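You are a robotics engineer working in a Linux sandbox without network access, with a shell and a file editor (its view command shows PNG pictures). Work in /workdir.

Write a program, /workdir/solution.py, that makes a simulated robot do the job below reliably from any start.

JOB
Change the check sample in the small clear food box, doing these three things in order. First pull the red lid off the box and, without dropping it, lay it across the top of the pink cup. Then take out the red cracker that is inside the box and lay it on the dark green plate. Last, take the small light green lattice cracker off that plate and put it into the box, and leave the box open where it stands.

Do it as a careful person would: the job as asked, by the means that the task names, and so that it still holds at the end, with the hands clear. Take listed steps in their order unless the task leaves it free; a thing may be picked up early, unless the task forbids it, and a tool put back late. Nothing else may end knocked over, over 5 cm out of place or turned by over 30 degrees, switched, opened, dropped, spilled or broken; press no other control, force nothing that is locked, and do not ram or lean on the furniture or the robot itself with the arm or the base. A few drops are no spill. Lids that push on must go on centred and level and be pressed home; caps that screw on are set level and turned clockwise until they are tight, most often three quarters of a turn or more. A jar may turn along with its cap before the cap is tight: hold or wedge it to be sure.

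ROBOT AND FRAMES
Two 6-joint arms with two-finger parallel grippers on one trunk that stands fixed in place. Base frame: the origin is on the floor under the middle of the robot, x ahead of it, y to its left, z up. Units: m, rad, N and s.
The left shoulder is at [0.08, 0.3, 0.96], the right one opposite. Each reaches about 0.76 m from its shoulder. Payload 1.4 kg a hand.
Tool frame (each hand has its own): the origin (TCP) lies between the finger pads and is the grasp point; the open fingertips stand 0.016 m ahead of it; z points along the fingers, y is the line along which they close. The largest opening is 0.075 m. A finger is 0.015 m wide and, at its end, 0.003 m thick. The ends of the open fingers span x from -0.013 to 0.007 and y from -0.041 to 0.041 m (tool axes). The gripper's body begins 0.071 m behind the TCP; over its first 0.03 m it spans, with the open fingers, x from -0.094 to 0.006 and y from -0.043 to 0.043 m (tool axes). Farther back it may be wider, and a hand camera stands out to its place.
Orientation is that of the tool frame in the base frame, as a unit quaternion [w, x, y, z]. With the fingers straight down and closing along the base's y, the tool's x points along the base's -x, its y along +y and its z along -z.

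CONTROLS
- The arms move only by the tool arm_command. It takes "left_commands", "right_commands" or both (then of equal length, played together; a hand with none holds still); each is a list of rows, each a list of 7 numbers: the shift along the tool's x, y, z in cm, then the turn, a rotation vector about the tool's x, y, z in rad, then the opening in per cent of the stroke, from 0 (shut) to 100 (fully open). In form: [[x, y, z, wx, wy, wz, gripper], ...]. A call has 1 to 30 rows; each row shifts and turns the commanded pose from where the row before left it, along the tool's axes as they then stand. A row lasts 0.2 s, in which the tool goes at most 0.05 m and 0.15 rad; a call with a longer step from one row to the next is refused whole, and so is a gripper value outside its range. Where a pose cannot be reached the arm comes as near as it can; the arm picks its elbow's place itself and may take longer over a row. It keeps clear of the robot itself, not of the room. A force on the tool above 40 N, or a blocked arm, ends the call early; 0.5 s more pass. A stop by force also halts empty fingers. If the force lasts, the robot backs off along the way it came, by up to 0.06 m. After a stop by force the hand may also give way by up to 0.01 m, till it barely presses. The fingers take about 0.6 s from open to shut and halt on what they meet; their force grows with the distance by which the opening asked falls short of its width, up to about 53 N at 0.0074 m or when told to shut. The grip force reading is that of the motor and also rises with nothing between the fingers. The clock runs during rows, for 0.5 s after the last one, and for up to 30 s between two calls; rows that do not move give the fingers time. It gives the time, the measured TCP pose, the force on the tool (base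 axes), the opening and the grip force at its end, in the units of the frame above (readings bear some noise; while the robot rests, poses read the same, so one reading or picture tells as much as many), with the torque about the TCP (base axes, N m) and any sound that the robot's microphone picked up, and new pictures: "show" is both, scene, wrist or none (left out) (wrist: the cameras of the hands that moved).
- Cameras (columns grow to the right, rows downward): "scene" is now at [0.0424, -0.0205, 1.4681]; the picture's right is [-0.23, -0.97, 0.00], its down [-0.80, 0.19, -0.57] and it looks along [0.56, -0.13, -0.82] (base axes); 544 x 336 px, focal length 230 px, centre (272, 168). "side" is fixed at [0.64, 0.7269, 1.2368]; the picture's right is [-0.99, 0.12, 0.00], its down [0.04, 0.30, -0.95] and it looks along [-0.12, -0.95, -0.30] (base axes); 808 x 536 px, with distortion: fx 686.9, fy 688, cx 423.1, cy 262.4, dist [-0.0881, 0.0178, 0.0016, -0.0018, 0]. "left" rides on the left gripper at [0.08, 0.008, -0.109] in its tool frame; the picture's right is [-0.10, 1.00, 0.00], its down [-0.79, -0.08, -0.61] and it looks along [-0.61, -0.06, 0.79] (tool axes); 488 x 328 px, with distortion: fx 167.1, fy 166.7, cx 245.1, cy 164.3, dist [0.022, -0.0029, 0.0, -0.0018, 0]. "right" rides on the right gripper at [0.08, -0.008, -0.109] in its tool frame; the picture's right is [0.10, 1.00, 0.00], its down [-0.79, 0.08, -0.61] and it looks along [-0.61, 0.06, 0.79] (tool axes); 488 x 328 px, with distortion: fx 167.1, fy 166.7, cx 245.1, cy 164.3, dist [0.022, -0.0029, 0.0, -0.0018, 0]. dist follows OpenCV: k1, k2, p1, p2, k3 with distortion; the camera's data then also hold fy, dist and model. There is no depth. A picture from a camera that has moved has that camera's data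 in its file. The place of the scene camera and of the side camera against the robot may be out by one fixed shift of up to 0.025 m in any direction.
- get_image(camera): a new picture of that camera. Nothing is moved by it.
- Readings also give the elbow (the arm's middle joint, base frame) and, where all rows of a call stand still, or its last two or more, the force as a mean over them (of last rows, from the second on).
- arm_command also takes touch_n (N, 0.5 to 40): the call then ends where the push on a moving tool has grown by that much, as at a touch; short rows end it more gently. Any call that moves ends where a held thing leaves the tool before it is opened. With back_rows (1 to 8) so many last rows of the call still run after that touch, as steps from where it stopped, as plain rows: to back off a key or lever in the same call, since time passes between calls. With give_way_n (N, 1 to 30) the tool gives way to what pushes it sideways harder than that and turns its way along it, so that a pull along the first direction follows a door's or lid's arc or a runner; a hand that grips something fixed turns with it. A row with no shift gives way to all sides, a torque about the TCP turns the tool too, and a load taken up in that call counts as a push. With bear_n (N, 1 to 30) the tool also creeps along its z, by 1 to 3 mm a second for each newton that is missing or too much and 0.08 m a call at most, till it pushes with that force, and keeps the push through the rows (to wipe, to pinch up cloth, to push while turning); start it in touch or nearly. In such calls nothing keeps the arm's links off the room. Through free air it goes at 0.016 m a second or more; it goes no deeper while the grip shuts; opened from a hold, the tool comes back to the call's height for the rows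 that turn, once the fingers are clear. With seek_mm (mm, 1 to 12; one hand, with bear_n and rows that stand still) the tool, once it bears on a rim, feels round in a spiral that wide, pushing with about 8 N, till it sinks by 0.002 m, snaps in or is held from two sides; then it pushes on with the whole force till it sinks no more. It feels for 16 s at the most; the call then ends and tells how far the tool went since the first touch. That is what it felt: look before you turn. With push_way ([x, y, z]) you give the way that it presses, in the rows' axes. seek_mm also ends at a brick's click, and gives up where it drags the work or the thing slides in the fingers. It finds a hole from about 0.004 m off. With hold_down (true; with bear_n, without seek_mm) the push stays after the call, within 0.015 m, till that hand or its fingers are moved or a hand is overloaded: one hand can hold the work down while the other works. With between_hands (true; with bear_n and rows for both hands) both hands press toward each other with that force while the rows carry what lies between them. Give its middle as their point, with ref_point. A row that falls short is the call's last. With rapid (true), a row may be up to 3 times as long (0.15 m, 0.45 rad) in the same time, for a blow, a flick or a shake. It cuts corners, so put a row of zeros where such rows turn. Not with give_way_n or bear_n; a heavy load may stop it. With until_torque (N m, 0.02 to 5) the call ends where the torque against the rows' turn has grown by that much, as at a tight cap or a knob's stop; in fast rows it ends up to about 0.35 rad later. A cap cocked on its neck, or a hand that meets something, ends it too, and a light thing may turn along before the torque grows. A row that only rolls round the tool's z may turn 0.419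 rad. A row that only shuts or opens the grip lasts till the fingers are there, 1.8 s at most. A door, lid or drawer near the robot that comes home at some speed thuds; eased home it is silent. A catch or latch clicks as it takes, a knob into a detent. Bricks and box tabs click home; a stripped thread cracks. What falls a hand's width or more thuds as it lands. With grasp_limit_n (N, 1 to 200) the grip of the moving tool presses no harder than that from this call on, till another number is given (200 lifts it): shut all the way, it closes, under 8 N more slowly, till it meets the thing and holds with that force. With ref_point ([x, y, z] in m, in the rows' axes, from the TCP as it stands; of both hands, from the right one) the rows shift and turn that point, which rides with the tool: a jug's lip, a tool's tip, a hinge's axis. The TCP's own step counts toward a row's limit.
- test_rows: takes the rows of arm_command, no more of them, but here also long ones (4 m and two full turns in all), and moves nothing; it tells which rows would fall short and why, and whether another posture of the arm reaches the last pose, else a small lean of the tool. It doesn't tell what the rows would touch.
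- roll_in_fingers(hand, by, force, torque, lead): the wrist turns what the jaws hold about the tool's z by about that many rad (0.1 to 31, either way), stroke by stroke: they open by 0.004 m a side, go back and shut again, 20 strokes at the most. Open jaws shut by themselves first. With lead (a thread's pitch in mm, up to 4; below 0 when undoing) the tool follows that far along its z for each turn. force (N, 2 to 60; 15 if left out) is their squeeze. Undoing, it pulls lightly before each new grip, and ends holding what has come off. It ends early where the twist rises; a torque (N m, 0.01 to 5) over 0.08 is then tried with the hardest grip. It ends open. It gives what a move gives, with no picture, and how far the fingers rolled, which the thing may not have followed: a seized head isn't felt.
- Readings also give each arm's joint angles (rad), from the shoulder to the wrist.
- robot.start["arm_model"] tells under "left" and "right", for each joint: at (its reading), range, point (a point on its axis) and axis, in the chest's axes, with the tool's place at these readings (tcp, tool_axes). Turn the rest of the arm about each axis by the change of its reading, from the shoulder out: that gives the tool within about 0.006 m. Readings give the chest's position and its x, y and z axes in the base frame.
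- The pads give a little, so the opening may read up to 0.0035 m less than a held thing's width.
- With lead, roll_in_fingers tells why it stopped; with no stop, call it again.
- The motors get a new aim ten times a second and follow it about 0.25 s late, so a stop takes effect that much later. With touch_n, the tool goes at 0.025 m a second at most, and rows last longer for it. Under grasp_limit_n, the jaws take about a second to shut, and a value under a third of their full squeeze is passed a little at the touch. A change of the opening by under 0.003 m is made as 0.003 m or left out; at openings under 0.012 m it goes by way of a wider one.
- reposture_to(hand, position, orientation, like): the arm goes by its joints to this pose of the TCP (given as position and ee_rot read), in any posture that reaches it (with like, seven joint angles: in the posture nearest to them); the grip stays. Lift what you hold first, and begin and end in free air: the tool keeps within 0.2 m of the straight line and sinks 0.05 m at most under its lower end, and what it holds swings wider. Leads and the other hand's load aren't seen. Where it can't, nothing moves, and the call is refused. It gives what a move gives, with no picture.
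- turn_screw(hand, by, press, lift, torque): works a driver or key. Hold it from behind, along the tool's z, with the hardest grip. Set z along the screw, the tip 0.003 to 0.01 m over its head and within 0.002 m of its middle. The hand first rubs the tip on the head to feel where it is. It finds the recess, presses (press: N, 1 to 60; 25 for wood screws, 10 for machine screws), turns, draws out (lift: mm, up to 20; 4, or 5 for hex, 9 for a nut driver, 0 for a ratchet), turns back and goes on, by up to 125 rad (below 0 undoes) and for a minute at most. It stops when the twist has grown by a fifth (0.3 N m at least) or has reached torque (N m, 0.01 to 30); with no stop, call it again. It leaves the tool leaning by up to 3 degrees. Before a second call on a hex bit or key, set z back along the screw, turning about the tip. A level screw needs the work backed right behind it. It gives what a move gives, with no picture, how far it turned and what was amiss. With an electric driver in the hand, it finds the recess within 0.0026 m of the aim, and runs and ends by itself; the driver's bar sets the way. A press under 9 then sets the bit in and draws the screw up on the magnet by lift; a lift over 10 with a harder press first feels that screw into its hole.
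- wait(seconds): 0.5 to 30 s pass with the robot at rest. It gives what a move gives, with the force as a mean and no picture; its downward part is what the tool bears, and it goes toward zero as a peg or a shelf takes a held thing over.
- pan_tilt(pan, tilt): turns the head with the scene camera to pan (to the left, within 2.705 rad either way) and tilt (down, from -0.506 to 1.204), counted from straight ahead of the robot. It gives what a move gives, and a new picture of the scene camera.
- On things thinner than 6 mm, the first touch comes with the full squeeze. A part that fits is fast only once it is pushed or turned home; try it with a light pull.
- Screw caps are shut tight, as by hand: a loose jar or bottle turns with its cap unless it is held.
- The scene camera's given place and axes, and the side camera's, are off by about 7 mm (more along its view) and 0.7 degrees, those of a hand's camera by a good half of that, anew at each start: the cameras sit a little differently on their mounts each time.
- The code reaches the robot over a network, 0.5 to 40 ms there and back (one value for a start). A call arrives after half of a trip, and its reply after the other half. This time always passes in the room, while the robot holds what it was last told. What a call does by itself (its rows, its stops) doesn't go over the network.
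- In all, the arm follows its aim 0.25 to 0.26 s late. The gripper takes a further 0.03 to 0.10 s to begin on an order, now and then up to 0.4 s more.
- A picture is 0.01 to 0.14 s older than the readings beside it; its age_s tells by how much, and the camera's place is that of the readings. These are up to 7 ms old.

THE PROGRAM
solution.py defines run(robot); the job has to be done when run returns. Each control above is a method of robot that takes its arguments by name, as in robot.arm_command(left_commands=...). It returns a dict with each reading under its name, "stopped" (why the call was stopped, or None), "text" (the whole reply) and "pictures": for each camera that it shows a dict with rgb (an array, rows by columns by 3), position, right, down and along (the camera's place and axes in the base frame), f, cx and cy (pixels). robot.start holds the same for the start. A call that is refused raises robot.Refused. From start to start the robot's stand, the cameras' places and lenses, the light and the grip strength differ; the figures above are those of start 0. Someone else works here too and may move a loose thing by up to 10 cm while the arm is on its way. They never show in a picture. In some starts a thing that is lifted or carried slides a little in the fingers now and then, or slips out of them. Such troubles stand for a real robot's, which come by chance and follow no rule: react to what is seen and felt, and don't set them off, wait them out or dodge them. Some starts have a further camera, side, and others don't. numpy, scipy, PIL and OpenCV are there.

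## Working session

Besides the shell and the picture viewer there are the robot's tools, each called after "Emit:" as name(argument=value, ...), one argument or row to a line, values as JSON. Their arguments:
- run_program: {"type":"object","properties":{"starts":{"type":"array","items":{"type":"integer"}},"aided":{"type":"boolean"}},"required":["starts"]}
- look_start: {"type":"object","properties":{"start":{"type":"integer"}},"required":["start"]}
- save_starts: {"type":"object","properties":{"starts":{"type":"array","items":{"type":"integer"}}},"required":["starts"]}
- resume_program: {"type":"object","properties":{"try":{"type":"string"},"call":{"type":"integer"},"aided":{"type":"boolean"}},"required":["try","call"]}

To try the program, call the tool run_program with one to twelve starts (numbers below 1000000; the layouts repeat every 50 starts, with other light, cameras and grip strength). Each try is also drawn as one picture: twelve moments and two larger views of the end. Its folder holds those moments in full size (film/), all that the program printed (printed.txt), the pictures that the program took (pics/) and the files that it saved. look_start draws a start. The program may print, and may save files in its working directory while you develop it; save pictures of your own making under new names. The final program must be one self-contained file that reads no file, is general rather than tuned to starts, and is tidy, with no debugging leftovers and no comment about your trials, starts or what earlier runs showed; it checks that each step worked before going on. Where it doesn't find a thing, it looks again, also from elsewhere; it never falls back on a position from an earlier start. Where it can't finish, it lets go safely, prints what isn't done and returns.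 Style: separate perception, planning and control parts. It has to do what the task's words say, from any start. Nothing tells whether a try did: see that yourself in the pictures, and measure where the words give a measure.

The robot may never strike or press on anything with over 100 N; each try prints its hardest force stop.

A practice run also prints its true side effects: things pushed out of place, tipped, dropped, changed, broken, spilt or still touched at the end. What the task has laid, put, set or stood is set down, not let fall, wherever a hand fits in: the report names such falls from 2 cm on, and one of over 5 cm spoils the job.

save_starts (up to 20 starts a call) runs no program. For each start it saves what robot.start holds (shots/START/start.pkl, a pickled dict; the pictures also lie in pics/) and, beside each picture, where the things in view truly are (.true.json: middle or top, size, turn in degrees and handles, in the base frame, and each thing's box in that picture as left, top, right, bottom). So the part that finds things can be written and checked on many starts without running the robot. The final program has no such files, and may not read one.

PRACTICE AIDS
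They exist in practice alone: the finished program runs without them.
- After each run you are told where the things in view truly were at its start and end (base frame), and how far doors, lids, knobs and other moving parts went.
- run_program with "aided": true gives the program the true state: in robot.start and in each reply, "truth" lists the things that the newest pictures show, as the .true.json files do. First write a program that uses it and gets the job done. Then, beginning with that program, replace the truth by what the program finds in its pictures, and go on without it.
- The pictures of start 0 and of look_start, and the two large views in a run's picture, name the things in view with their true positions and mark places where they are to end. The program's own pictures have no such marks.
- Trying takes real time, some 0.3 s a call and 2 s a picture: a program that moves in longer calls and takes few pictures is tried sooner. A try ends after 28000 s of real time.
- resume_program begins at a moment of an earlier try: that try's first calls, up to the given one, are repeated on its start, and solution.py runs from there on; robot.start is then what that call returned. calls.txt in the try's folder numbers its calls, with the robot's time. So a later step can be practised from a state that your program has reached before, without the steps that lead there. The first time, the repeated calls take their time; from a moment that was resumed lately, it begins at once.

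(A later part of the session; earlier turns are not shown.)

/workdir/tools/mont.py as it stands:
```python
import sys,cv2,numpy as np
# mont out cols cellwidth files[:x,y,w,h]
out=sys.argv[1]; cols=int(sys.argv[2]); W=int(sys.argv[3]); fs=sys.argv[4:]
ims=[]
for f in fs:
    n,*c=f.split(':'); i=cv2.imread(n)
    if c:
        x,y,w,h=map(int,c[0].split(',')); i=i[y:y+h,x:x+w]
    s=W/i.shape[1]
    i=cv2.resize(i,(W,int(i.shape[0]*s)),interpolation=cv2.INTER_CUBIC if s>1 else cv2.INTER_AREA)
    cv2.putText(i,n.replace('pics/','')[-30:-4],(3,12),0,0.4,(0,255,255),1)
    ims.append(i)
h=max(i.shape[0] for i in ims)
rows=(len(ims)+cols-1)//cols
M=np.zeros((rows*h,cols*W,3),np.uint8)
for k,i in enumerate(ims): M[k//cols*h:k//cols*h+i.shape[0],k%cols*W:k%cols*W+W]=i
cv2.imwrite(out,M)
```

Emit:
run_program(
  starts=[0,1,2,3,4,5],
  aided=true,
)

```text
start 0: the program ran to its end; ended at 177 s after 154 calls; force stops 0; side effects: none; picture: runs/049_start0/film.png
truly, at the start (base frame, m): food box middle [0.5, 0.03, 0.83], turned 0.0 degrees; cracker middle [0.5, 0.03, 0.812], turned -90.0 degrees; side plate middle [0.51, -0.18, 0.81], turned -90.0 degrees; cracker middle [0.51, -0.18, 0.814], turned -90.0 degrees; marker pen middle [0.63, -0.351, 0.808], turned -90.0 degrees; lid middle [0.5, 0.03, 0.859], turned 0.0 degrees; marker cap middle [0.682, -0.351, 0.809], turned -90.0 degrees; top left chest drawer middle [0.554, 0.194, 0.644], slid to 0.0 (shut 0.0, open 0.343); top right chest drawer middle [0.554, -0.194, 0.644], slid to 0.0 (shut 0.0, open 0.343); dial middle [0.71, -0.3, 0.848], turned to 0.0 degrees (shut 0.0, open 355.0); kitchen timer middle [0.71, -0.3, 0.817], turned -90.0 degrees; plastic cup middle [0.66, -0.05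, 0.85], turned -90.0 degrees; tumbler middle [0.78, 0.33, 0.846], turned -90.0 degrees; dish cloth middle [0.582, 0.638, 0.801], its own corners [[0.478, 0.747, 0.801], [0.472, 0.54, 0.801], [0.681, 0.533, 0.801], [0.686, 0.74, 0.802]], 100% lying open
truly, at the end (base frame, m): food box middle [0.496, 0.025, 0.83], turned -18.0 degrees; cracker middle [0.486, -0.142, 0.814], turned -106.0 degrees; side plate middle [0.51, -0.18, 0.81], turned -90.0 degrees; cracker middle [0.502, 0.022, 0.812], turned -90.0 degrees; lid middle [0.664, -0.051, 0.898], turned -4.0 degrees; plastic cup middle [0.66, -0.05, 0.85], turned -90.0 degrees; marker pen middle [0.63, -0.351, 0.808], turned -90.0 degrees; dial middle [0.71, -0.3, 0.848], turned to 0.0 degrees (shut 0.0, open 355.0); kitchen timer middle [0.71, -0.3, 0.817], turned -90.0 degrees; marker cap middle [0.682, -0.351, 0.809], turned -90.0 degrees; tumbler middle [0.78, 0.33, 0.846], turned -90.0 degrees; top right chest drawer middle [0.554, -0.194, 0.644], slid to 0.0 (shut 0.0, open 0.343); top left chest drawer middle [0.554, 0.194, 0.644], slid to 0.0 (shut 0.0, open 0.343)
truly, parts that move: top left chest drawer slides from 0 (shut) to 343 (open) mm: 0 at the start, 0 to 0 on the way, 0 at the end; top right chest drawer slides from 0 (shut) to 343 (open) mm: 0 at the start, 0 to 0 on the way, 0 at the end; dial turns from 0 (shut) to 355 (open) degrees: 0 at the start, 0 to 0 on the way, 0 at the end; middle left chest drawer slides from 0 (shut) to 343 (open) mm: 0 at the start, 0 to 0 on the way, 0 at the end; middle right chest drawer slides from 0 (shut) to 343 (open) mm: 0 at the start, 0 to 0 on the way, 0 at the end

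start 1: the program ran to its end; ended at 230 s after 197 calls; force stops 0; side effects: none; picture: runs/049_start1/film.png
truly, at the start (base frame, m): food box middle [0.45, 0.13, 0.83], turned 0.0 degrees; cracker middle [0.45, 0.13, 0.812], turned -90.0 degrees; side plate middle [0.46, -0.08, 0.81], turned -90.0 degrees; cracker middle [0.46, -0.08, 0.814], turned -90.0 degrees; lid middle [0.45, 0.13, 0.859], turned 0.0 degrees; marker pen middle [0.58, -0.251, 0.808], turned -90.0 degrees; marker cap middle [0.632, -0.251, 0.809], turned -90.0 degrees; top left chest drawer middle [0.504, 0.294, 0.644], slid to 0.0 (shut 0.0, open 0.343); dial middle [0.66, -0.2, 0.848], turned to 0.0 degrees (shut 0.0, open 355.0); kitchen timer middle [0.66, -0.2, 0.817], turned -90.0 degrees; plastic cup middle [0.61, 0.05, 0.85], turned -90.0 degrees; top right chest drawer middle [0.504, -0.094, 0.644], slid to 0.0 (shut 0.0, open 0.343); tumbler middle [0.73, 0.43, 0.846], turned -90.0 degrees
truly, at the end (base frame, m): food box middle [0.44, 0.113, 0.83], turned -6.0 degrees; cracker middle [0.433, -0.053, 0.814], turned -99.0 degrees; side plate middle [0.46, -0.08, 0.81], turned -90.0 degrees; cracker middle [0.448, 0.116, 0.812], turned -84.0 degrees; lid middle [0.613, 0.049, 0.898], turned -9.0 degrees; plastic cup middle [0.61, 0.05, 0.85], turned -90.0 degrees; marker pen middle [0.58, -0.251, 0.808], turned -90.0 degrees; dial middle [0.66, -0.2, 0.848], turned to 0.0 degrees (shut 0.0, open 355.0); kitchen timer middle [0.66, -0.2, 0.817], turned -90.0 degrees; marker cap middle [0.632, -0.251, 0.809], turned -90.0 degrees; top left chest drawer middle [0.504, 0.294, 0.644], slid to 0.0 (shut 0.0, open 0.343); top right chest drawer middle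 [0.504, -0.094, 0.644], slid to 0.0 (shut 0.0, open 0.343); tumbler middle [0.73, 0.43, 0.846], turned -90.0 degrees
truly, parts that move: top left chest drawer slides from 0 (shut) to 343 (open) mm: 0 at the start, 0 to 0 on the way, 0 at the end; dial turns from 0 (shut) to 355 (open) degrees: 0 at the start, 0 to 0 on the way, 0 at the end; top right chest drawer slides from 0 (shut) to 343 (open) mm: 0 at the start, 0 to 0 on the way, 0 at the end; middle left chest drawer slides from 0 (shut) to 343 (open) mm: 0 at the start, 0 to 0 on the way, 0 at the end; middle right chest drawer slides from 0 (shut) to 343 (open) mm: 0 at the start, 0 to 0 on the way, 0 at the end
Trying again: the place for the cracker has moved.
Trying again: the place for the cracker has moved.

start 2: the program ran to its end; ended at 300 s after 222 calls; force stops 28, the hardest at 40 N; side effects: none; picture: runs/049_start2/film.png
truly, at the start (base frame, m): food box middle [0.5, 0.08, 0.83], turned 0.0 degrees; cracker middle [0.5, 0.08, 0.812], turned -90.0 degrees; side plate middle [0.51, -0.13, 0.81], turned -90.0 degrees; cracker middle [0.51, -0.13, 0.814], turned -90.0 degrees; marker pen middle [0.63, -0.301, 0.808], turned -90.0 degrees; lid middle [0.5, 0.08, 0.859], turned 0.0 degrees; marker cap middle [0.682, -0.301, 0.809], turned -90.0 degrees; top left chest drawer middle [0.554, 0.244, 0.644], slid to 0.0 (shut 0.0, open 0.343); dial middle [0.71, -0.25, 0.848], turned to 0.0 degrees (shut 0.0, open 355.0); kitchen timer middle [0.71, -0.25, 0.817], turned -90.0 degrees; top right chest drawer middle [0.554, -0.144, 0.644], slid to 0.0 (shut 0.0, open 0.343); tumbler middle [0.78, 0.38, 0.846], turned -90.0 degrees; plastic cup middle [0.66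, 0.0, 0.85], turned -90.0 degrees; dish cloth middle [0.582, 0.688, 0.801], its own corners [[0.478, 0.797, 0.801], [0.472, 0.59, 0.801], [0.681, 0.583, 0.801], [0.686, 0.79, 0.802]], 100% lying open
truly, at the end (base frame, m): food box middle [0.515, 0.135, 0.83], turned -47.0 degrees; cracker middle [0.486, 0.132, 0.816], turned -64.0 degrees; side plate middle [0.51, -0.13, 0.81], turned -90.0 degrees; cracker middle [0.51, -0.13, 0.814], turned -90.0 degrees; top left chest drawer middle [0.554, 0.244, 0.644], slid to 0.0 (shut 0.0, open 0.343); plastic cup middle [0.66, 0.0, 0.85], turned -90.0 degrees; lid middle [0.663, 0.0, 0.898], turned -9.0 degrees; tumbler middle [0.78, 0.38, 0.846], turned -90.0 degrees; top right chest drawer middle [0.554, -0.144, 0.644], slid to 0.0 (shut 0.0, open 0.343); middle left chest drawer middle [0.554, 0.244, 0.419], slid to 0.0 (shut 0.0, open 0.343); kitchen timer middle [0.71, -0.25, 0.817], turned -90.0 degrees; dial middle [0.71, -0.25, 0.848], turned to 0.0 degrees (shut 0.0, open 355.0)
truly, parts that move: top left chest drawer slides from 0 (shut) to 343 (open) mm: 0 at the start, 0 to 0 on the way, 0 at the end; dial turns from 0 (shut) to 355 (open) degrees: 0 at the start, 0 to 0 on the way, 0 at the end; top right chest drawer slides from 0 (shut) to 343 (open) mm: 0 at the start, 0 to 0 on the way, 0 at the end; middle left chest drawer slides from 0 (shut) to 343 (open) mm: 0 at the start, 0 to 0 on the way, 0 at the end
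Trying again: the fingers have missed the red cracker.
Trying again: the fingers have missed the red cracker.
Trying again: the red cracker has moved.
Trying again: the fingers have missed the red cracker.
Trying again: the fingers have missed the red cracker.
TROUBLE the fingers have missed the red cracker

start 3: the program ran to its end; ended at 92 s after 88 calls; force stops 0; side effects: food box is still touched; food box/cap is still touched; picture: runs/049_start3/film.png
truly, at the start (base frame, m): food box middle [0.4, 0.08, 0.83], turned 0.0 degrees; cracker middle [0.4, 0.08, 0.812], turned -90.0 degrees; side plate middle [0.41, -0.13, 0.81], turned -90.0 degrees; cracker middle [0.41, -0.13, 0.814], turned -90.0 degrees; marker pen middle [0.53, -0.301, 0.808], turned -90.0 degrees; marker cap middle [0.582, -0.301, 0.809], turned -90.0 degrees; lid middle [0.4, 0.08, 0.859], turned 0.0 degrees; dial middle [0.61, -0.25, 0.848], turned to 0.0 degrees (shut 0.0, open 355.0); kitchen timer middle [0.61, -0.25, 0.817], turned -90.0 degrees; top left chest drawer middle [0.454, 0.244, 0.644], slid to 0.0 (shut 0.0, open 0.343); top right chest drawer middle [0.454, -0.144, 0.644], slid to 0.0 (shut 0.0, open 0.343); tumbler middle [0.68, 0.38, 0.846], turned -90.0 degrees; plastic cup middle [0.56, 0.0, 0.85], turned -90.0 degrees; dish cloth middle [0.482, 0.688, 0.801], its own corners [[0.378, 0.797, 0.801], [0.372, 0.59, 0.801], [0.581, 0.583, 0.801], [0.586, 0.79, 0.802]], 100% lying open
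truly, at the end (base frame, m): food box middle [0.392, 0.077, 0.832], turned -5.0 degrees; cracker middle [0.394, 0.071, 0.814], turned -95.0 degrees; side plate middle [0.41, -0.13, 0.81], turned -90.0 degrees; cracker middle [0.41, -0.13, 0.814], turned -90.0 degrees; lid middle [0.424, 0.093, 0.874], turned -6.0 degrees; plastic cup middle [0.56, 0.0, 0.85], turned -90.0 degrees; top left chest drawer middle [0.454, 0.244, 0.644], slid to 0.0 (shut 0.0, open 0.343); top right chest drawer middle [0.454, -0.144, 0.644], slid to 0.0 (shut 0.0, open 0.343); tumbler middle [0.68, 0.38, 0.846], turned -90.0 degrees; marker pen middle [0.53, -0.301, 0.808], turned -90.0 degrees; kitchen timer middle [0.61, -0.25, 0.817], turned -90.0 degrees; dial middle [0.61, -0.25, 0.848], turned to 0.0 degrees (shut 0.0, open 355.0); middle left chest drawer middle [0.454, 0.244, 0.419], slid to 0.0 (shut 0.0, open 0.343)
truly, parts that move: dial turns from 0 (shut) to 355 (open) degrees: 0 at the start, 0 to 0 on the way, 0 at the end; top left chest drawer slides from 0 (shut) to 343 (open) mm: 0 at the start, 0 to 0 on the way, 0 at the end; top right chest drawer slides from 0 (shut) to 343 (open) mm: 0 at the start, 0 to 0 on the way, 0 at the end; middle left chest drawer slides from 0 (shut) to 343 (open) mm: 0 at the start, 0 to 0 on the way, 0 at the end
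TROUBLE the box sticks in the right hand

start 4: the program ran to its end; ended at 172 s after 148 calls; force stops 0; side effects: none; picture: runs/049_start4/film.png
truly, at the start (base frame, m): food box middle [0.45, 0.03, 0.83], turned 0.0 degrees; cracker middle [0.45, 0.03, 0.812], turned -90.0 degrees; side plate middle [0.46, -0.18, 0.81], turned -90.0 degrees; cracker middle [0.46, -0.18, 0.814], turned -90.0 degrees; marker pen middle [0.58, -0.351, 0.808], turned -90.0 degrees; marker cap middle [0.632, -0.351, 0.809], turned -90.0 degrees; dial middle [0.66, -0.3, 0.848], turned to 0.0 degrees (shut 0.0, open 355.0); kitchen timer middle [0.66, -0.3, 0.817], turned -90.0 degrees; lid middle [0.45, 0.03, 0.859], turned 0.0 degrees; top right chest drawer middle [0.504, -0.194, 0.644], slid to 0.0 (shut 0.0, open 0.343); top left chest drawer middle [0.504, 0.194, 0.644], slid to 0.0 (shut 0.0, open 0.343); plastic cup middle [0.61, -0.05, 0.85], turned -90.0 degrees; tumbler middle [0.73, 0.33, 0.846], turned -90.0 degrees; dish cloth middle [0.532, 0.638, 0.801], its own corners [[0.428, 0.747, 0.801], [0.422, 0.54, 0.801], [0.631, 0.533, 0.801], [0.636, 0.74, 0.802]], 100% lying open
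truly, at the end (base frame, m): food box middle [0.446, 0.027, 0.83], turned -11.0 degrees; cracker middle [0.418, -0.153, 0.814], turned -106.0 degrees; side plate middle [0.459, -0.18, 0.81], turned -90.0 degrees; cracker middle [0.447, 0.03, 0.812], turned -84.0 degrees; lid middle [0.61, -0.051, 0.898], turned -1.0 degrees; plastic cup middle [0.61, -0.05, 0.85], turned -90.0 degrees; marker pen middle [0.58, -0.351, 0.808], turned -90.0 degrees; dial middle [0.66, -0.3, 0.848], turned to 0.0 degrees (shut 0.0, open 355.0); kitchen timer middle [0.66, -0.3, 0.817], turned -90.0 degrees; marker cap middle [0.632, -0.351, 0.809], turned -90.0 degrees; top left chest drawer middle [0.504, 0.194, 0.644], slid to 0.0 (shut 0.0, open 0.343); tumbler middle [0.73, 0.33, 0.846], turned -90.0 degrees; top right chest drawer middle [0.504, -0.194, 0.644], slid to 0.0 (shut 0.0, open 0.343)
truly, parts that move: dial turns from 0 (shut) to 355 (open) degrees: 0 at the start, 0 to 0 on the way, 0 at the end; top right chest drawer slides from 0 (shut) to 343 (open) mm: 0 at the start, 0 to 0 on the way, 0 at the end; top left chest drawer slides from 0 (shut) to 343 (open) mm: 0 at the start, 0 to 0 on the way, 0 at the end; middle left chest drawer slides from 0 (shut) to 343 (open) mm: 0 at the start, 0 to 0 on the way, 0 at the end; middle right chest drawer slides from 0 (shut) to 343 (open) mm: 0 at the start, 0 to 0 on the way, 0 at the end

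start 5: the program ran to its end; ended at 196 s after 176 calls; force stops 0; side effects: none; picture: runs/049_start5/film.png
truly, at the start (base frame, m): food box middle [0.45, 0.08, 0.83], turned 0.0 degrees; cracker middle [0.45, 0.08, 0.812], turned -90.0 degrees; side plate middle [0.46, -0.13, 0.81], turned -90.0 degrees; cracker middle [0.46, -0.13, 0.814], turned -90.0 degrees; marker pen middle [0.58, -0.301, 0.808], turned -90.0 degrees; lid middle [0.45, 0.08, 0.859], turned 0.0 degrees; marker cap middle [0.632, -0.301, 0.809], turned -90.0 degrees; dial middle [0.66, -0.25, 0.848], turned to 0.0 degrees (shut 0.0, open 355.0); top left chest drawer middle [0.504, 0.244, 0.644], slid to 0.0 (shut 0.0, open 0.343); kitchen timer middle [0.66, -0.25, 0.817], turned -90.0 degrees; top right chest drawer middle [0.504, -0.144, 0.644], slid to 0.0 (shut 0.0, open 0.343); tumbler middle [0.73, 0.38, 0.846], turned -90.0 degrees; plastic cup middle [0.61, 0.0, 0.85], turned -90.0 degrees; dish cloth middle [0.532, 0.688, 0.801], its own corners [[0.428, 0.797, 0.801], [0.422, 0.59, 0.801], [0.631, 0.583, 0.801], [0.636, 0.79, 0.802]], 100% lying open
truly, at the end (base frame, m): food box middle [0.453, 0.074, 0.83], turned -8.0 degrees; cracker middle [0.436, -0.096, 0.814], turned -107.0 degrees; side plate middle [0.46, -0.13, 0.81], turned -90.0 degrees; cracker middle [0.451, 0.074, 0.812], turned -87.0 degrees; lid middle [0.614, -0.001, 0.898], turned -8.0 degrees; plastic cup middle [0.61, 0.0, 0.85], turned -90.0 degrees; marker pen middle [0.58, -0.301, 0.808], turned -90.0 degrees; dial middle [0.66, -0.25, 0.848], turned to 0.0 degrees (shut 0.0, open 355.0); kitchen timer middle [0.66, -0.25, 0.817], turned -90.0 degrees; marker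 cap middle [0.632, -0.301, 0.809], turned -90.0 degrees; top left chest drawer middle [0.504, 0.244, 0.644], slid to 0.0 (shut 0.0, open 0.343); top right chest drawer middle [0.504, -0.144, 0.644], slid to 0.0 (shut 0.0, open 0.343); tumbler middle [0.73, 0.38, 0.846], turned -90.0 degrees
truly, parts that move: dial turns from 0 (shut) to 355 (open) degrees: 0 at the start, 0 to 0 on the way, 0 at the end; top left chest drawer slides from 0 (shut) to 343 (open) mm: 0 at the start, 0 to 0 on the way, 0 at the end; top right chest drawer slides from 0 (shut) to 343 (open) mm: 0 at the start, 0 to 0 on the way, 0 at the end; middle left chest drawer slides from 0 (shut) to 343 (open) mm: 0 at the start, 0 to 0 on the way, 0 at the end; middle right chest drawer slides from 0 (shut) to 343 (open) mm: 0 at the start, 0 to 0 on the way, 0 at the end
Trying again: the place for the cracker has moved.
```

```bash
cd /workdir && sed -n '/== pull_lid/,$p' runs/049_start3/log.txt | cut -c1-210; echo; sed -n '/== peel_lid/,$p' runs/049_start2/log.txt | cut -c1-210 | head -70
```

```text
== pull_lid call 55 t 53.6
   ![59] heard: pop
    lid*[432  80 887] y-9 t1 food box*[433  81 856] y-9 t1 red*[435  80 838] y-98 t1 green*[ 410 -130  814] y-90 t0 plastic cup*[560   0 850] y-90 t0 side plate*[ 410 -130  810] y-90 t0
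== peel_lid call 61 t 61.6
[66] look r err [-3.9  1.  -3.1] [-1.5  0.4 -0.6] seen lp lid [425.8 103.8 902.8] y-9.8 t0.9 tip [-40.9  -1.8  -9.6] cup [573.8   8. ] lid*[435  96 900] y-10 t2
[69] look r err [-3.3  0.4 -2. ] [-1.  -0.2 -0.8] seen lp lid [425.5 106.  913.3] y-9.6 t0.7 tip [-39.3 -20.5 -19.2] cup [573.8   8. ] lid*[435  98 910] y-9 t1
    lid*[435  98 910] y-9 t1 food box*[431  79 859] y-8 t1 red*[432  75 840] y-98 t1 green*[ 410 -130  814] y-90 t0 plastic cup*[560   0 850] y-90 t0 side plate*[ 410 -130  810] y-90 t0
== set_box_back call 70 t 70.4
[73] look r err [-5.   1.1 -2.9] [-1.  -0.1 -0.4] seen lp lid [416.3 101.5 893.9] y-4.4 t0.4 tip [-41.4 -16.4 -16.1] cup [573.8   8. ] lid*[426  94 891] y-4 t2
[76] look r err [-4.9  1.4 -2.5] [-1.  -0.2 -0.3] seen lp lid [417.1 100.6 883.6] y-4.8 t2.6 tip [-39.3 -14.1 -14. ] cup [573.8   8. ] lid*[427  93 881] y-4 t3
[77] jaws r 0.075
[79] jaws r 0.0742
[81] jaws r 0.075
[83] jaws r 0.0742
[85] jaws r 0.075
[87] jaws r 0.0742
PRINT TROUBLE the box sticks in the right hand
end call 88 t 91.8

== peel_lid call 61 t 60.5
[66] look r err [-1.3 10.  -7.5] [-9.1  0.8  3.1] seen lp lid [493.6 104.3 900.9] y-11.2 t2.6 tip [-43.2  -2.2 -10.6] cup [662.3   5.1] lid*[504  97 900] y-10 t3
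[69] look r err [ 0.7  9.2 -5.7] [-8.5  0.7  3.3] seen lp lid [493.4 105.3 909.5] y-11.4 t1.5 tip [-45.  -18.4 -22.2] cup [662.3   5.1] lid*[504  97 908] y-10 t2
    lid*[504  97 908] y-10 t2 food box*[500  81 850] y-9 t1 red*[500  80 832] y-99 t1 green*[ 510 -130  814] y-90 t0 plastic cup*[660   0 850] y-90 t0 side plate*[ 510 -130  810] y-90 t0
== set_box_back call 70 t 69.3
[73] look r err [-0.8  9.4 -7.2] [-8.6  0.7  3.2] seen lp lid [495.6 102.7 892. ] y-8.4 t0.4 tip [-43.7 -20.  -16.6] cup [662.3   5.1] lid*[506  96 891] y-7 t1
[76] look r err [-0.7  9.  -6.5] [-9.   0.7  3.1] seen lp lid [494.5 101.7 883.1] y-8.4 t0.8 tip [-42.3 -16.2 -13. ] cup [662.3   5.1] lid*[505  94 883] y-8 t1
[77] jaws r 0.0751
[79] jaws r 0.069
    lid*[526 107 934] y-8 t2 food box*[501  77 830] y-7 t0 red*[502  76 812] y-97 t0 green*[ 510 -130  814] y-90 t0 plastic cup*[660   0 850] y-90 t0 side plate*[ 510 -130  810] y-90 t0
== lay_lid call 84 t 84.6
[86] look r err [-0.9 13.8 -6.1] [-9.5  1.1  1.5] seen clp lid [519.3 114.  934.8] y-8.6 t1.3 tip [ -36.3 -138.    91.8] cup [655.3   4.4] lid*[526 107 934] y-8 t1
[91] settle l n5 miss [ 0.1 -0.3  0.6] [ 0.4 -0.3 -0.1] q [0.12, 1.22, 1.07, -0.71, 0.44, 1.48]
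[92] look r err [-0.8 13.8 -6.3] [-9.6  1.3  1.5] seen lp lid [655.1   3.5 919.6] y-10.0 t1.8 tip [-184.8  -51.5  112.3] cup [655.3   4.4] lid*[663   0 919] y-9 t2
[96] settle l n4 miss [-0.9  0.5 -1.3] [ 0.4  0.  -0.1] q [0.12, 1.27, 1.06, -0.79, 0.43, 1.54]
[97] look r err [-0.6 14.  -6.6] [-9.7  1.4  1.6] seen lp lid [654.1   3.5 907. ] y-10.5 t0.6 tip [-183.4  -53.7  122.5] cup [655.3   4.4] lid*[661  -1 908] y-9 t1
[100] settle l n3 miss [-0.1 -0.4  0.7] [-0.1 -0.6  0.1] q [0.12, 1.29, 1.05, -0.84, 0.44, 1.56]
[102] look r err [-0.4 14.1 -6.9] [-9.8  1.5  1.6] seen lp lid [655.4   4.1 896.9] y-10.0 t0.9 tip [-183.7  -53.5  134.6] cup [655.3   4.4] lid*[663   0 898] y-9 t0
[103] jaws l 0.0337
[107] look r err [-0.4 14.1 -7.1] [-9.9  1.5  1.6] seen lp lid [655.    4.1 896.7] y-10.1 t0.9 tip [-183.3  -53.2  134.8] cup [655.3   4.4] lid*[663   0 898] y-9 t0
    lid*[663   0 898] y-9 t0 food box*[501  77 830] y-7 t0 red*[502  76 812] y-97 t0 green*[ 510 -130  814] y-90 t0 plastic cup*[660   0 850] y-90 t0 side plate*[ 510 -130  810] y-90 t0
== turn_to_crackers call 108 t 111.7
[111] look r err [-8.9  5.2 -8.4] [-5.   0.7  5.2] seen blp lid [656.4   2.9 897.2] y-10.0 t0.0 tip [-166.4 -163.   117.5] cup [655.3   4.4] lid*[663   0 898] y-9 t0
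    lid*[663   0 898] y-9 t0 food box*[501  77 830] y-7 t0 red*[502  76 812] y-97 t0 green*[ 510 -130  814] y-90 t0 plastic cup*[660   0 850] y-90 t0 side plate*[ 510 -130  810] y-90 t0
== take_out_red call 112 t 119.1
[113] settle r n1 miss [3.2 0.4 1.6] [0.2 0.3 0.5] q [0.61, 1.13, 0.39, 1.24, 1.22, -0.69]
[114] look r err [-10.    3.9   7.6] [0.2 1.1 5.3] seen b box [574.2 213.2 799.2] y-2.5 plate [ 499.4 -123.7] tip [490.8  54.  906.7] food box*[501  78 830] y-7 t0
      spot red False [493.1  90.1 803.2] red*[502  77 812] y-97 t0
   ![115] stopped in row 6 (right hand): the force on the tool passed its limit at 40 N (the readings are from after the stop); the commanded pose is now the measured one
[115] settle r n1 miss [ -55.9 -100.1  -82.5] [5.3 5.6 3.4] q [0.65, 1.22, 0.44, 1.11, 1.31, -0.65]
[116] look r err [-4.7  0.6 10.3] [1.2 0.6 4.6] seen bl box [557.5 215.  799.2] y-12.5 plate [ 499.4 -123.7] tip [499.3  68.3 847.4] food box*[512 125 830] y-10 t0
      spot red False [493.1  90.1 803.2] red*[512 119 812] y-100 t0
[123] settle r n7 miss [ 1.3 -0.8  7.9] [ 0.5 -0.9 -0. ] q [0.26, 0.6, 1.19, 1.13, 1.31, -0.94]
[124] look r err [18.3 35.2 -6.7] [-3.2  1.4  2. ] seen blp box [553.1 177.1 799.2] y-13.7 plate [528.1 -92.1] tip [ 512.4 -133.8  921. ] food box*[512 125 830] y-10 t0
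      spot red True [547.5 167.8 803.2] red*[512 119 812] y-100 t0
   ![126] stopped in row 3 (right hand): the force on the tool passed its limit at 40 N (the readings are from after the stop); the commanded pose is now the measured one
[126] settle r n2 miss [-20.6 -19.2 -45.4] [ 3.6 -3.9 -1.7] q [0.69, 1.19, 0.45, 1.05, 1.36, -0.54]
[127] look r err [30.2 27.9 -8.7] [-6.  -1.4  1.8] seen bl box [551.7 177.9 799.2] y-15.0 plate [528.1 -92.1] tip [534.2 115.3 843.7] food box*[514 135 830] y-12 t0
      spot red True [549.9 172.3 803.2] red*[513 128 812] y-101 t0
   ![128] stopped in row 4 (right hand): the force on the tool passed its limit at 40 N (the readings are from after the stop); the commanded pose is now the measured one
[128] settle r n1 miss [ -0.7 -17.2   0.5] [ 6.7 -9.8 -1.2] q [0.69, 1.15, 0.46, 0.97, 1.33, -0.5]
[129] look r err [ 28.2  23.2 -21.4] [-6.2 -1.8  2. ] seen bl box [552.8 185.2 799.2] y-18.0 plate [528.1 -92.1] tip [543.3 128.6 860.8] food box*[515 142 830] y-12 t0
      spot red True [550.7 176.9 803.2] red*[514 134 812] y-102 t0
   ![130] stopped in row 3 (right hand): the force on the tool passed its limit at 40 N (the readings are from after the stop); the commanded pose is now the measured one
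[130] settle r n1 miss [ -9.9 -42.9  30.8] [ 6.1 -9.4 -1. ] q [0.69, 1.16, 0.45, 0.99, 1.33, -0.5]
[131] look r err [ 27.8  21.3 -18.1] [-5.4 -2.4  1.8] seen bl box [553.4 188.5 799.2] y-14.3 plate [528.1 -92.1] tip [541.  126.9 860.2] food box*[515 142 830] y-12 t0
      spot red True [549.4 175.9 803.2] red*[515 134 812] y-102 t0
   ![132] stopped in row 7 (right hand): the force on the tool passed its limit at 40 N (the readings are from after the stop); the commanded pose is now the measured one
[132] settle r n1 miss [  6.6 -21.5  64.1] [ 13.4 -14.7  -1.1] q [0.71, 1.17, 0.45, 0.83, 1.31, -0.46]
[133] jaws r 0.0
PRINT Trying again: the fingers have missed the red cracker.
[134] jaws r 0.0435
   ![138] stopped in row 2 (right hand): the force on the tool passed its limit at 40 N (the readings are from after the stop); the commanded pose is now the measured one
[138] settle r n3 miss [-22.2 -17.2 -43.5] [ 7.1 -6.4 -2. ] q [0.71, 1.18, 0.46, 1.0, 1.3, -0.46]
[139] look r err [ 27.5  21.5 -18.3] [-7.2 -1.9  2.8] seen bl box [566.1 206.2 799.2] y-11.7 plate [528.1 -92.1] tip [522.3 137.1 847.7] food box*[529 167 830] y-12 t0
      spot red True [561.8 201.7 803.2] red*[528 158 812] y-102 t0
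   ![140] stopped in row 5 (right hand): the force on the tool passed its limit at 40 N (the readings are from after the stop); the commanded pose is now the measured one
[140] settle r n1 miss [-20.  -18.6 -48.2] [ 9.7 -8.4 -2.6] q [0.72, 1.2, 0.47, 0.88, 1.28, -0.46]
[141] look r err [ 28.4  19.2 -19.3] [-6.3 -0.8  2.9] seen bl box [565.3 208.2 799.2] y-14.8 plate [528.1 -92.1] tip [538.3 152.9 842.8] food box*[530 169 830] y-13 t0
      spot red True [562.6 203.3 803.2] red*[529 160 812] y-103 t0
   ![142] stopped in row 4 (right hand): the force on the tool passed its limit at 40 N (the readings are from after the stop); the commanded pose is now the measured one
[142] settle r n1 miss [-17.1 -23.6 -24.5] [10.9 -9.  -0.9] q [0.72, 1.2, 0.44, 0.87, 1.3, -0.43]
[143] look r err [ 26.9  17.8 -20.6] [-7.1 -0.8  3.4] seen bl box [567.4 215.7 799.2] y-16.4 plate [528.1 -92.1] tip [540.  157.4 847.7] food box*[533 177 830] y-15 t0
      spot red True [564.8 209.7 803.2] red*[531 167 812] y-104 t0
   ![144] stopped in row 3 (right hand): the force on the tool passed its limit at 40 N (the readings are from after the stop); the commanded pose is now the measured one
[144] settle r n1 miss [-25.  -43.   -1.8] [10.  -8.5 -0.8] q [0.73, 1.23, 0.47, 0.81, 1.31, -0.42]
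[145] look r err [ 28.5  17.4 -15.9] [-7.2 -0.9  3.4] seen b box [565.7 216.2 799.2] y-18.5 plate [528.1 -92.1] tip [541.6 161.7 829.2] food box*[535 181 830] y-16 t0
      spot red True [562.1 208.  803.2] red*[532 170 812] y-105 t0
   ![146] stopped in row 4 (right hand): the force on the tool passed its limit at 40 N (the readings are from after the stop); the commanded pose is now the measured one
[146] settle r n1 miss [-19.7 -42.7   6.7] [10.3 -8.9 -1.7] q [0.74, 1.26, 0.47, 0.77, 1.31, -0.4]
```

```bash
cd /workdir && ls runs/049_start3/film | head -20; python3 tools/mont.py view/a.png 2 800 runs/049_start2/o111.jpg runs/049_start2/o114.jpg runs/049_start3/o076.jpg runs/049_start2/o076.jpg; grep -n "look r\|settle r" runs/049_start1/log.txt | sed -n '/take_out/,$p' | head -3; sed -n '/== take_out_red/,$p' runs/049_start1/log.txt | cut -c1-200 | head -75
```

```text
00_0s.png
01_11s.png
02_17s.png
03_28s.png
04_34s.png
05_46s.png
06_51s.png
07_59s.png
08_67s.png
09_77s.png
10_83s.png
11_92s.png
== take_out_red call 110 t 121.1
[112] settle r n2 miss [ 0.5  1.  -0.4] [-0.1 -0.2  0.1] q [0.74, 1.07, 0.54, 1.2, 1.26, -0.64]
[113] look r err [ 3.6 -5.8 -5.6] [ 2.8 -4.2 -0.8] seen bl box [449.  130.6 799.8] y-8.9 plate [461.  -82.5] tip [447.7  90.  882.3] food box*[440 125 830] y-7 t0
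      spot red True [442.2 105.6 803.8] red*[438 108 812] y-96 t0
[114] settle r n1 miss [-2.9 -3.9  1.7] [ 13.6 -13.    0.3] q [0.83, 1.16, 0.28, 1.34, 1.48, -0.59]
[115] look r err [ 4.6 -2.7 -1.8] [ 1.9 -2.8 -0.3] seen bl box [445.3 130.4 799.8] y-9.3 plate [461.  -82.5] tip [442.1 102.4 902.4] food box*[440 125 830] y-7 t0
      spot red True [440.9 103.5 803.8] red*[438 108 812] y-96 t0
[117] settle r n2 miss [-1.5 -2.8 -1.6] [ 10.8 -10.    0.1] q [0.83, 1.22, 0.26, 1.35, 1.48, -0.57]
[118] look r err [ 5.8 -2.9 -2.4] [ 2.1 -2.6 -0.8] seen b box [447.1 127.2 799.8] y-9.8 plate [461.  -82.5] tip [442.5 100.3 874.8] food box*[440 125 830] y-7 t0
      spot red True [442.7 102.7 803.8] red*[438 108 812] y-96 t0
[125] settle r n7 miss [-2.3 -3.1 -1.9] [ 9.2 -8.4 -0. ] q [0.84, 1.32, 0.25, 1.29, 1.48, -0.58]
[126] look r err [ 4.3 -2.5 -1.2] [-0.1 -3.4 -0.4] seen bl box [448.4 126.9 799.8] y-13.3 plate [461.  -82.5] tip [441.8 105.8 826.5] food box*[440 125 830] y-7 t0
      spot red True [442.7 105.4 803.8] red*[438 108 812] y-96 t0
[133] settle r n7 miss [-1.6 -0.4  3. ] [ 9.1 -8.2  0.3] q [0.83, 1.32, 0.32, 1.2, 1.45, -0.57]
[134] jaws r 0.0281
[137] settle r n2 miss [-0.8 -1.5  2.1] [ 0.2 -0.4 -0.2] q [0.51, 0.55, 1.38, 1.01, 1.29, -0.76]
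[138] look r err [5.4 1.1 0.7] [-1.8 -1.9 -4.2] seen blp box [445.3 127.2 799.8] y-14.3 plate [463.8 -83.3] tip [430.9 -71.6 899.3] food box*[440 113 830] y-6 t0
      spot green True [463.1 -84.4 805.8] green*[460 -80 814] y-90 t0
[139] settle r n1 miss [ 0.2 -0.9 -1.4] [-0.1  0.3  0.1] q [0.5, 0.57, 1.44, 0.92, 1.26, -0.84]
[140] look r err [6.2 1.3 0.2] [-2.  -1.8 -4.4] seen blp box [445.1 127.2 799.8] y-13.5 plate [463.9 -83.3] tip [436.  -68.2 874.8] food box*[440 113 830] y-6 t0
      spot green True [463.1 -82.6 805.8] green*[460 -80 814] y-90 t0
PRINT Trying again: the place for the cracker has moved.
[142] settle r n1 miss [0.7 0.1 2.2] [ 0.2 -0.2  0.2] q [0.48, 0.44, 1.55, 0.94, 1.25, -0.87]
[143] look r err [4.3 2.5 0.7] [-1.9 -1.6 -4. ] seen blp box [462.2 124.1 799.8] y-13.0 plate [463.8 -82.9] tip [415.8 -89.2 898.2] food box*[440 113 830] y-6 t0
      spot green True [464.2 -79.8 805.8] green*[460 -80 814] y-90 t0
[144] settle r n1 miss [-0.8 -0.   0.7] [ 0.1 -0.2 -0.2] q [0.49, 0.47, 1.59, 0.86, 1.26, -0.85]
[145] look r err [5.3 1.2 0.8] [-1.9 -1.6 -4.3] seen blp box [462.2 124.2 799.8] y-12.5 plate [463.5 -82.3] tip [418.8 -84.9 877.5] food box*[440 113 830] y-6 t0
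      spot green True [462.7 -87.2 805.8] green*[460 -80 814] y-90 t0
PRINT Trying again: the place for the cracker has moved.
[147] settle r n1 miss [-1.5  1.8  3.1] [ 0.3 -0.2 -0. ] q [0.5, 0.52, 1.43, 0.96, 1.26, -0.84]
[148] look r err [5.  0.8 0.5] [-1.9 -1.9 -4.1] seen blp box [464.8 122.7 799.8] y-12.0 plate [462.4 -81.6] tip [431.4 -71.6 898.3] food box*[440 113 830] y-6 t0
      spot green True [460.8 -83.3 805.8] green*[460 -80 814] y-90 t0
[149] settle r n1 miss [-1.4 -0.6 -0.8] [-0.5  0.4 -0. ] q [0.52, 0.57, 1.44, 0.92, 1.27, -0.83]
[150] look r err [5.6 1.  0.4] [-1.9 -1.8 -4.2] seen blp box [463.5 123.  799.8] y-11.3 plate [462.2 -81.6] tip [432.7 -66.1 875.8] food box*[440 113 830] y-6 t0
      spot green True [461.1 -81.  805.8] green*[460 -80 814] y-90 t0
[151] settle r n1 miss [1.3 0.6 0.6] [-0.1 -0.1  0.1] q [0.55, 0.67, 1.48, 0.75, 1.27, -0.8]
[156] settle r n5 miss [-0.5  0.3  1.7] [0.  0.1 0. ] q [0.55, 0.7, 1.5, 0.72, 1.27, -0.79]
[157] jaws r 0.0428
[159] look r err [ 5.   2.4 -0.1] [-1.9 -1.7 -4.1] seen blp box [463.2 123.4 799.8] y-12.1 plate [463.3 -82.3] tip [428.4 -72.3 890.4] food box*[440 113 830] y-6 t0
      spot red True [437.9 -52.8 807.4] red*[433 -53 814] y-99 t0
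    lid*[613  49 898] y-9 t0 food box*[440 113 830] y-6 t0 red*[433 -53 814] y-99 t0 green*[460 -80 814] y-90 t0 plastic cup*[610  50 850] y-90 t0 side plate*[460 -80 810] y-90 t0
== put_in_green call 160 t 181.8
[161] settle r n1 miss [-0.5 -0.4  2.8] [ 0.1 -0.4  0.2] q [0.39, 0.54, 1.4, 1.01, 1.24, -0.96]
[162] look r err [3.  0.8 1.3] [-2.3 -1.4 -4.1] seen blp box [465.4 123.4 799.8] y-11.6 plate [464.5 -81.3] tip [ 450.6 -112.7  897.6] food box*[440 113 830] y-6 t0
      spot green True [464.3 -78.  805.8] green*[460 -80 814] y-90 t0
[165] settle r n3 miss [-0.5 -0.4 -1.8] [ 0.1  0.3 -0.2] q [0.41, 0.6, 1.41, 0.94, 1.24, -0.93]
[166] look r err [3.4 0.1 0.1] [-2.2 -1.3 -3.9] seen blp box [465.6 123.9 799.8] y-11.6 plate [464.  -81.2] tip [ 458.  -102.2  871.6] food box*[440 113 830] y-6 t0
      spot green True [461.2 -79.9 805.8] green*[460 -80 814] y-90 t0
[168] settle r n2 miss [-1.   0.1 -0.7] [ 0.  -0.2  0.2] q [0.44, 0.66, 1.49, 0.77, 1.25, -0.9]
[169] look r err [ 4.8 -2.6  0.2] [-2.1 -1.5 -4.3] seen blp box [465.  127.1 799.8] y-10.0 plate [463.1 -82. ] tip [459.9 -89.1 826.9] food box*[440 113 830] y-6 t0
      spot green True [462.6 -82.9 805.8] green*[460 -80 814] y-90 t0
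[176] settle r n7 miss [-1.2 -1.5  1.3] [-0.3  0.2 -0.1] q [0.45, 0.71, 1.48, 0.75, 1.25, -0.89]
[177] jaws r 0.0262
[181] settle r n3 miss [-1.8 -0.7  2.6] [-0.3  0.1  0. ] q [0.82, 1.02, 0.61, 1.13, 1.45, -0.51]
[182] look r err [15.4 11.8 -0.4] [-2.6 -3.6 -8.1] seen b box [459.5 124.6 799.8] y-14.8 plate [463.1 -82. ] tip [454.9 112.9 892.3] food box*[440 113 830] y-6 t0
[183] settle r n1 miss [-1.1 -0.1 -0.2] [-0.1 -0.2  0.1] q [0.74, 0.99, 0.75, 1.09, 1.23, -0.65]
[184] look r err [12.6 12.  -2.3] [-1.  -2.2 -8.4] seen bl box [457.9 124.7 799.8] y-15.7 plate [463.1 -82. ] tip [448.1  97.5 868.8] food box*[440 113 830] y-6 t0
[186] settle r n2 miss [1.8 1.5 0.2] [ 0.1 -0.2  0.1] q [0.76, 1.17, 0.59, 1.06, 1.27, -0.64]
[191] settle r n5 miss [0.5 0.7 1.5] [ 0.1 -0.3 -0.1] q [0.77, 1.2, 0.58, 1.04, 1.27, -0.63]
[192] jaws r 0.0433
[194] look r err [13.1 12.4 -2.3] [-0.9 -2.4 -8.3] seen bl box [460.2 125.1 799.8] y-15.7 plate [463.1 -82. ] tip [446.2  87.1 888. ] food box*[440 113 830] y-6 t0
      spot green True [468.8 127.9 803.8] green*[448 116 812] y-84 t0
    lid*[613  49 898] y-9 t0 food box*[440 113 830] y-6 t0 red*[433 -53 814] y-99 t0 green*[448 116 812] y-84 t0 plastic cup*[610  50 850] y-90 t0 side plate*[460 -80 810] y-90 t0
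== finish call 195 t 226.4
[196] settle r n1 miss [-0.3 -0.   2.1] [-0.1 -0.4  0. ] q [0.49, 0.45, 1.26, 1.15, 1.37, -0.49]
    lid*[613  49 898] y-9 t0 food box*[440 113 830] y-6 t0 red*[433 -53 814] y-99 t0 green*[448 116 812] y-84 t0 plastic cup*[610  50 850] y-90 t0 side plate*[460 -80 810] y-90 t0
end call 197 t 230.2
```

View /workdir/view/a.png

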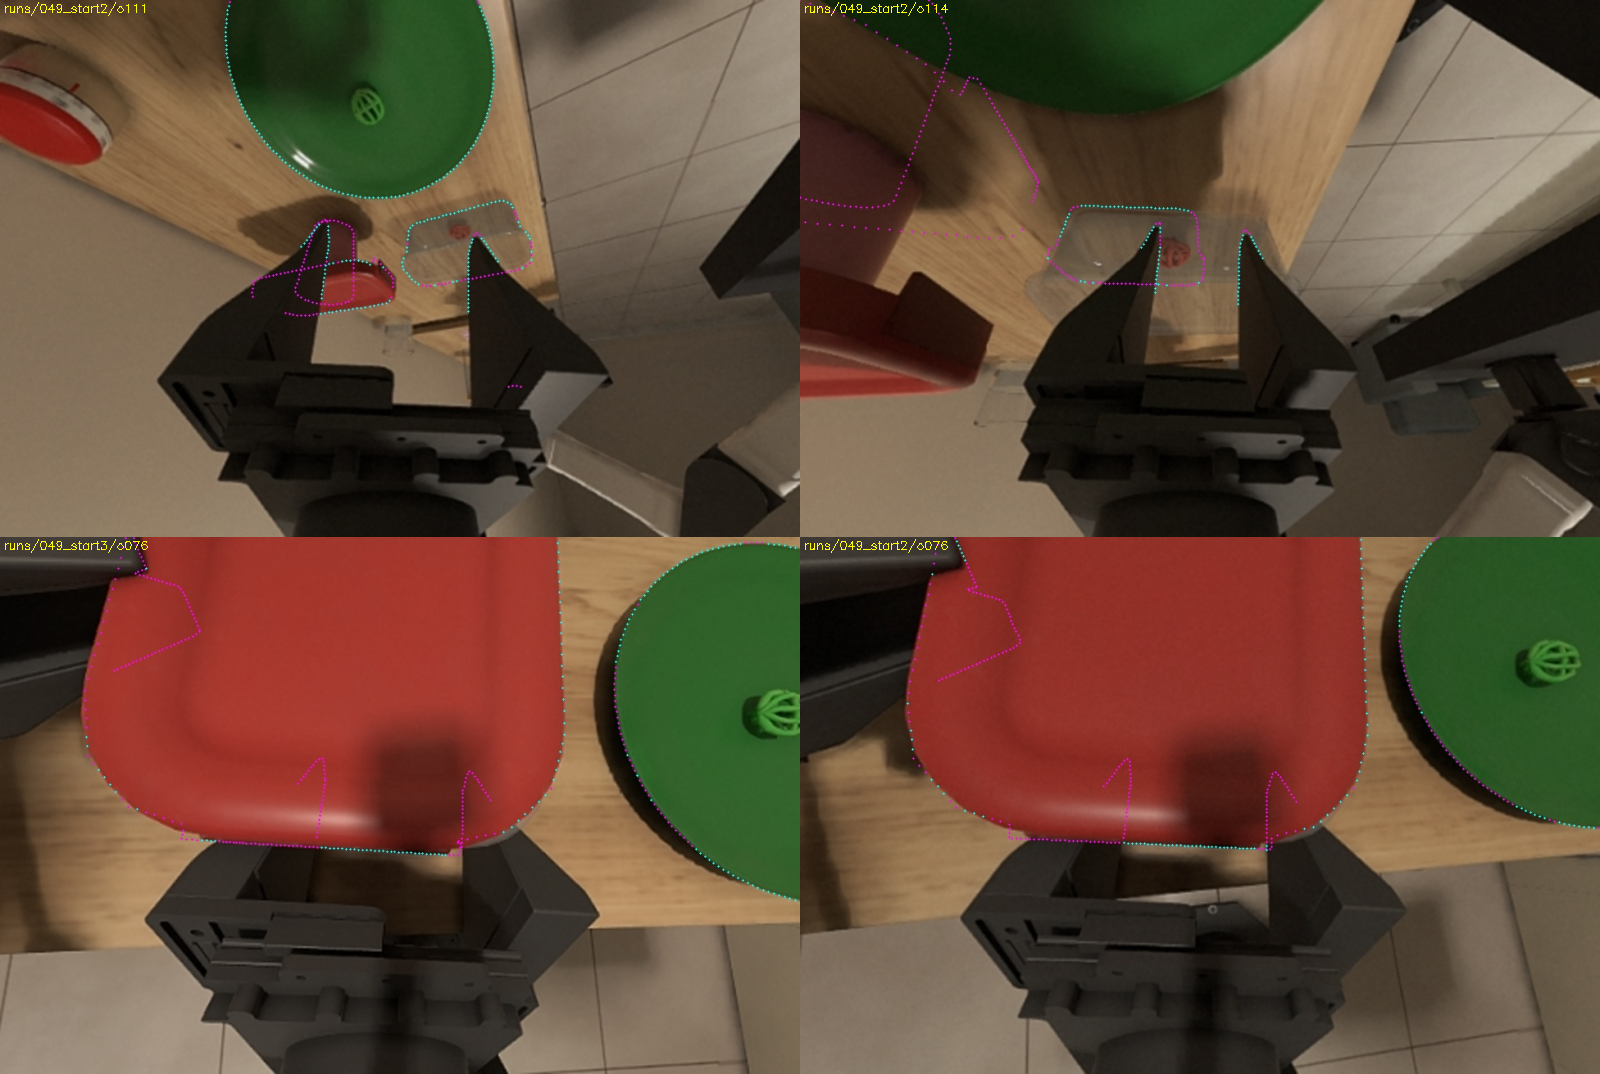

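```bash
cd /workdir && ls runs/049_start2/pics | sed -n '40,70p' | tr '\n' ' '; sed -n '108,118p' runs/049_start2/calls.txt | cut -c1-150; cat runs/049_start2/pics/$(ls runs/049_start2/pics | grep right.json | sed -n 22p) | head -c 600
```

```text
045_scene.png 047_right.json 047_right.png 049_right.json 049_right.png 056_right.json 056_right.png 058_right.json 058_right.png 061_right.json 061_right.png 062_scene.json 062_scene.png 070_scene.json 070_scene.png 076_right.json 076_right.png 079_right.json 079_right.png 080_scene.json 080_scene.png 083_right.json 083_right.png 086_right.json 086_right.png 096_scene.json 096_scene.png 098_right.json 098_right.png 105_right.json 105_right.png 108 111.8 s get_image
109 112.9 s arm_command
110 119.1 s arm_command
111 119.1 s get_image
112 119.5 s get_image
113 123.0 s arm_command
114 123.0 s get_image
115 127.4 s arm_command
116 127.4 s get_image
117 132.0 s arm_command
118 133.2 s arm_command
{"position": [0.3932, -0.0249, 1.1024], "right": [-0.3246, -0.9341, -0.1489], "down": [-0.8616, 0.357, -0.3611], "along": [0.3904, 0.0111, -0.9205], "f": 167.1, "cx": 245.1, "cy": 164.3, "fy": 166.7, "dist": [0.022, -0.0029, 0.0, -0.0018, 0], "model": "radial", "age_s": 0.03}
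```

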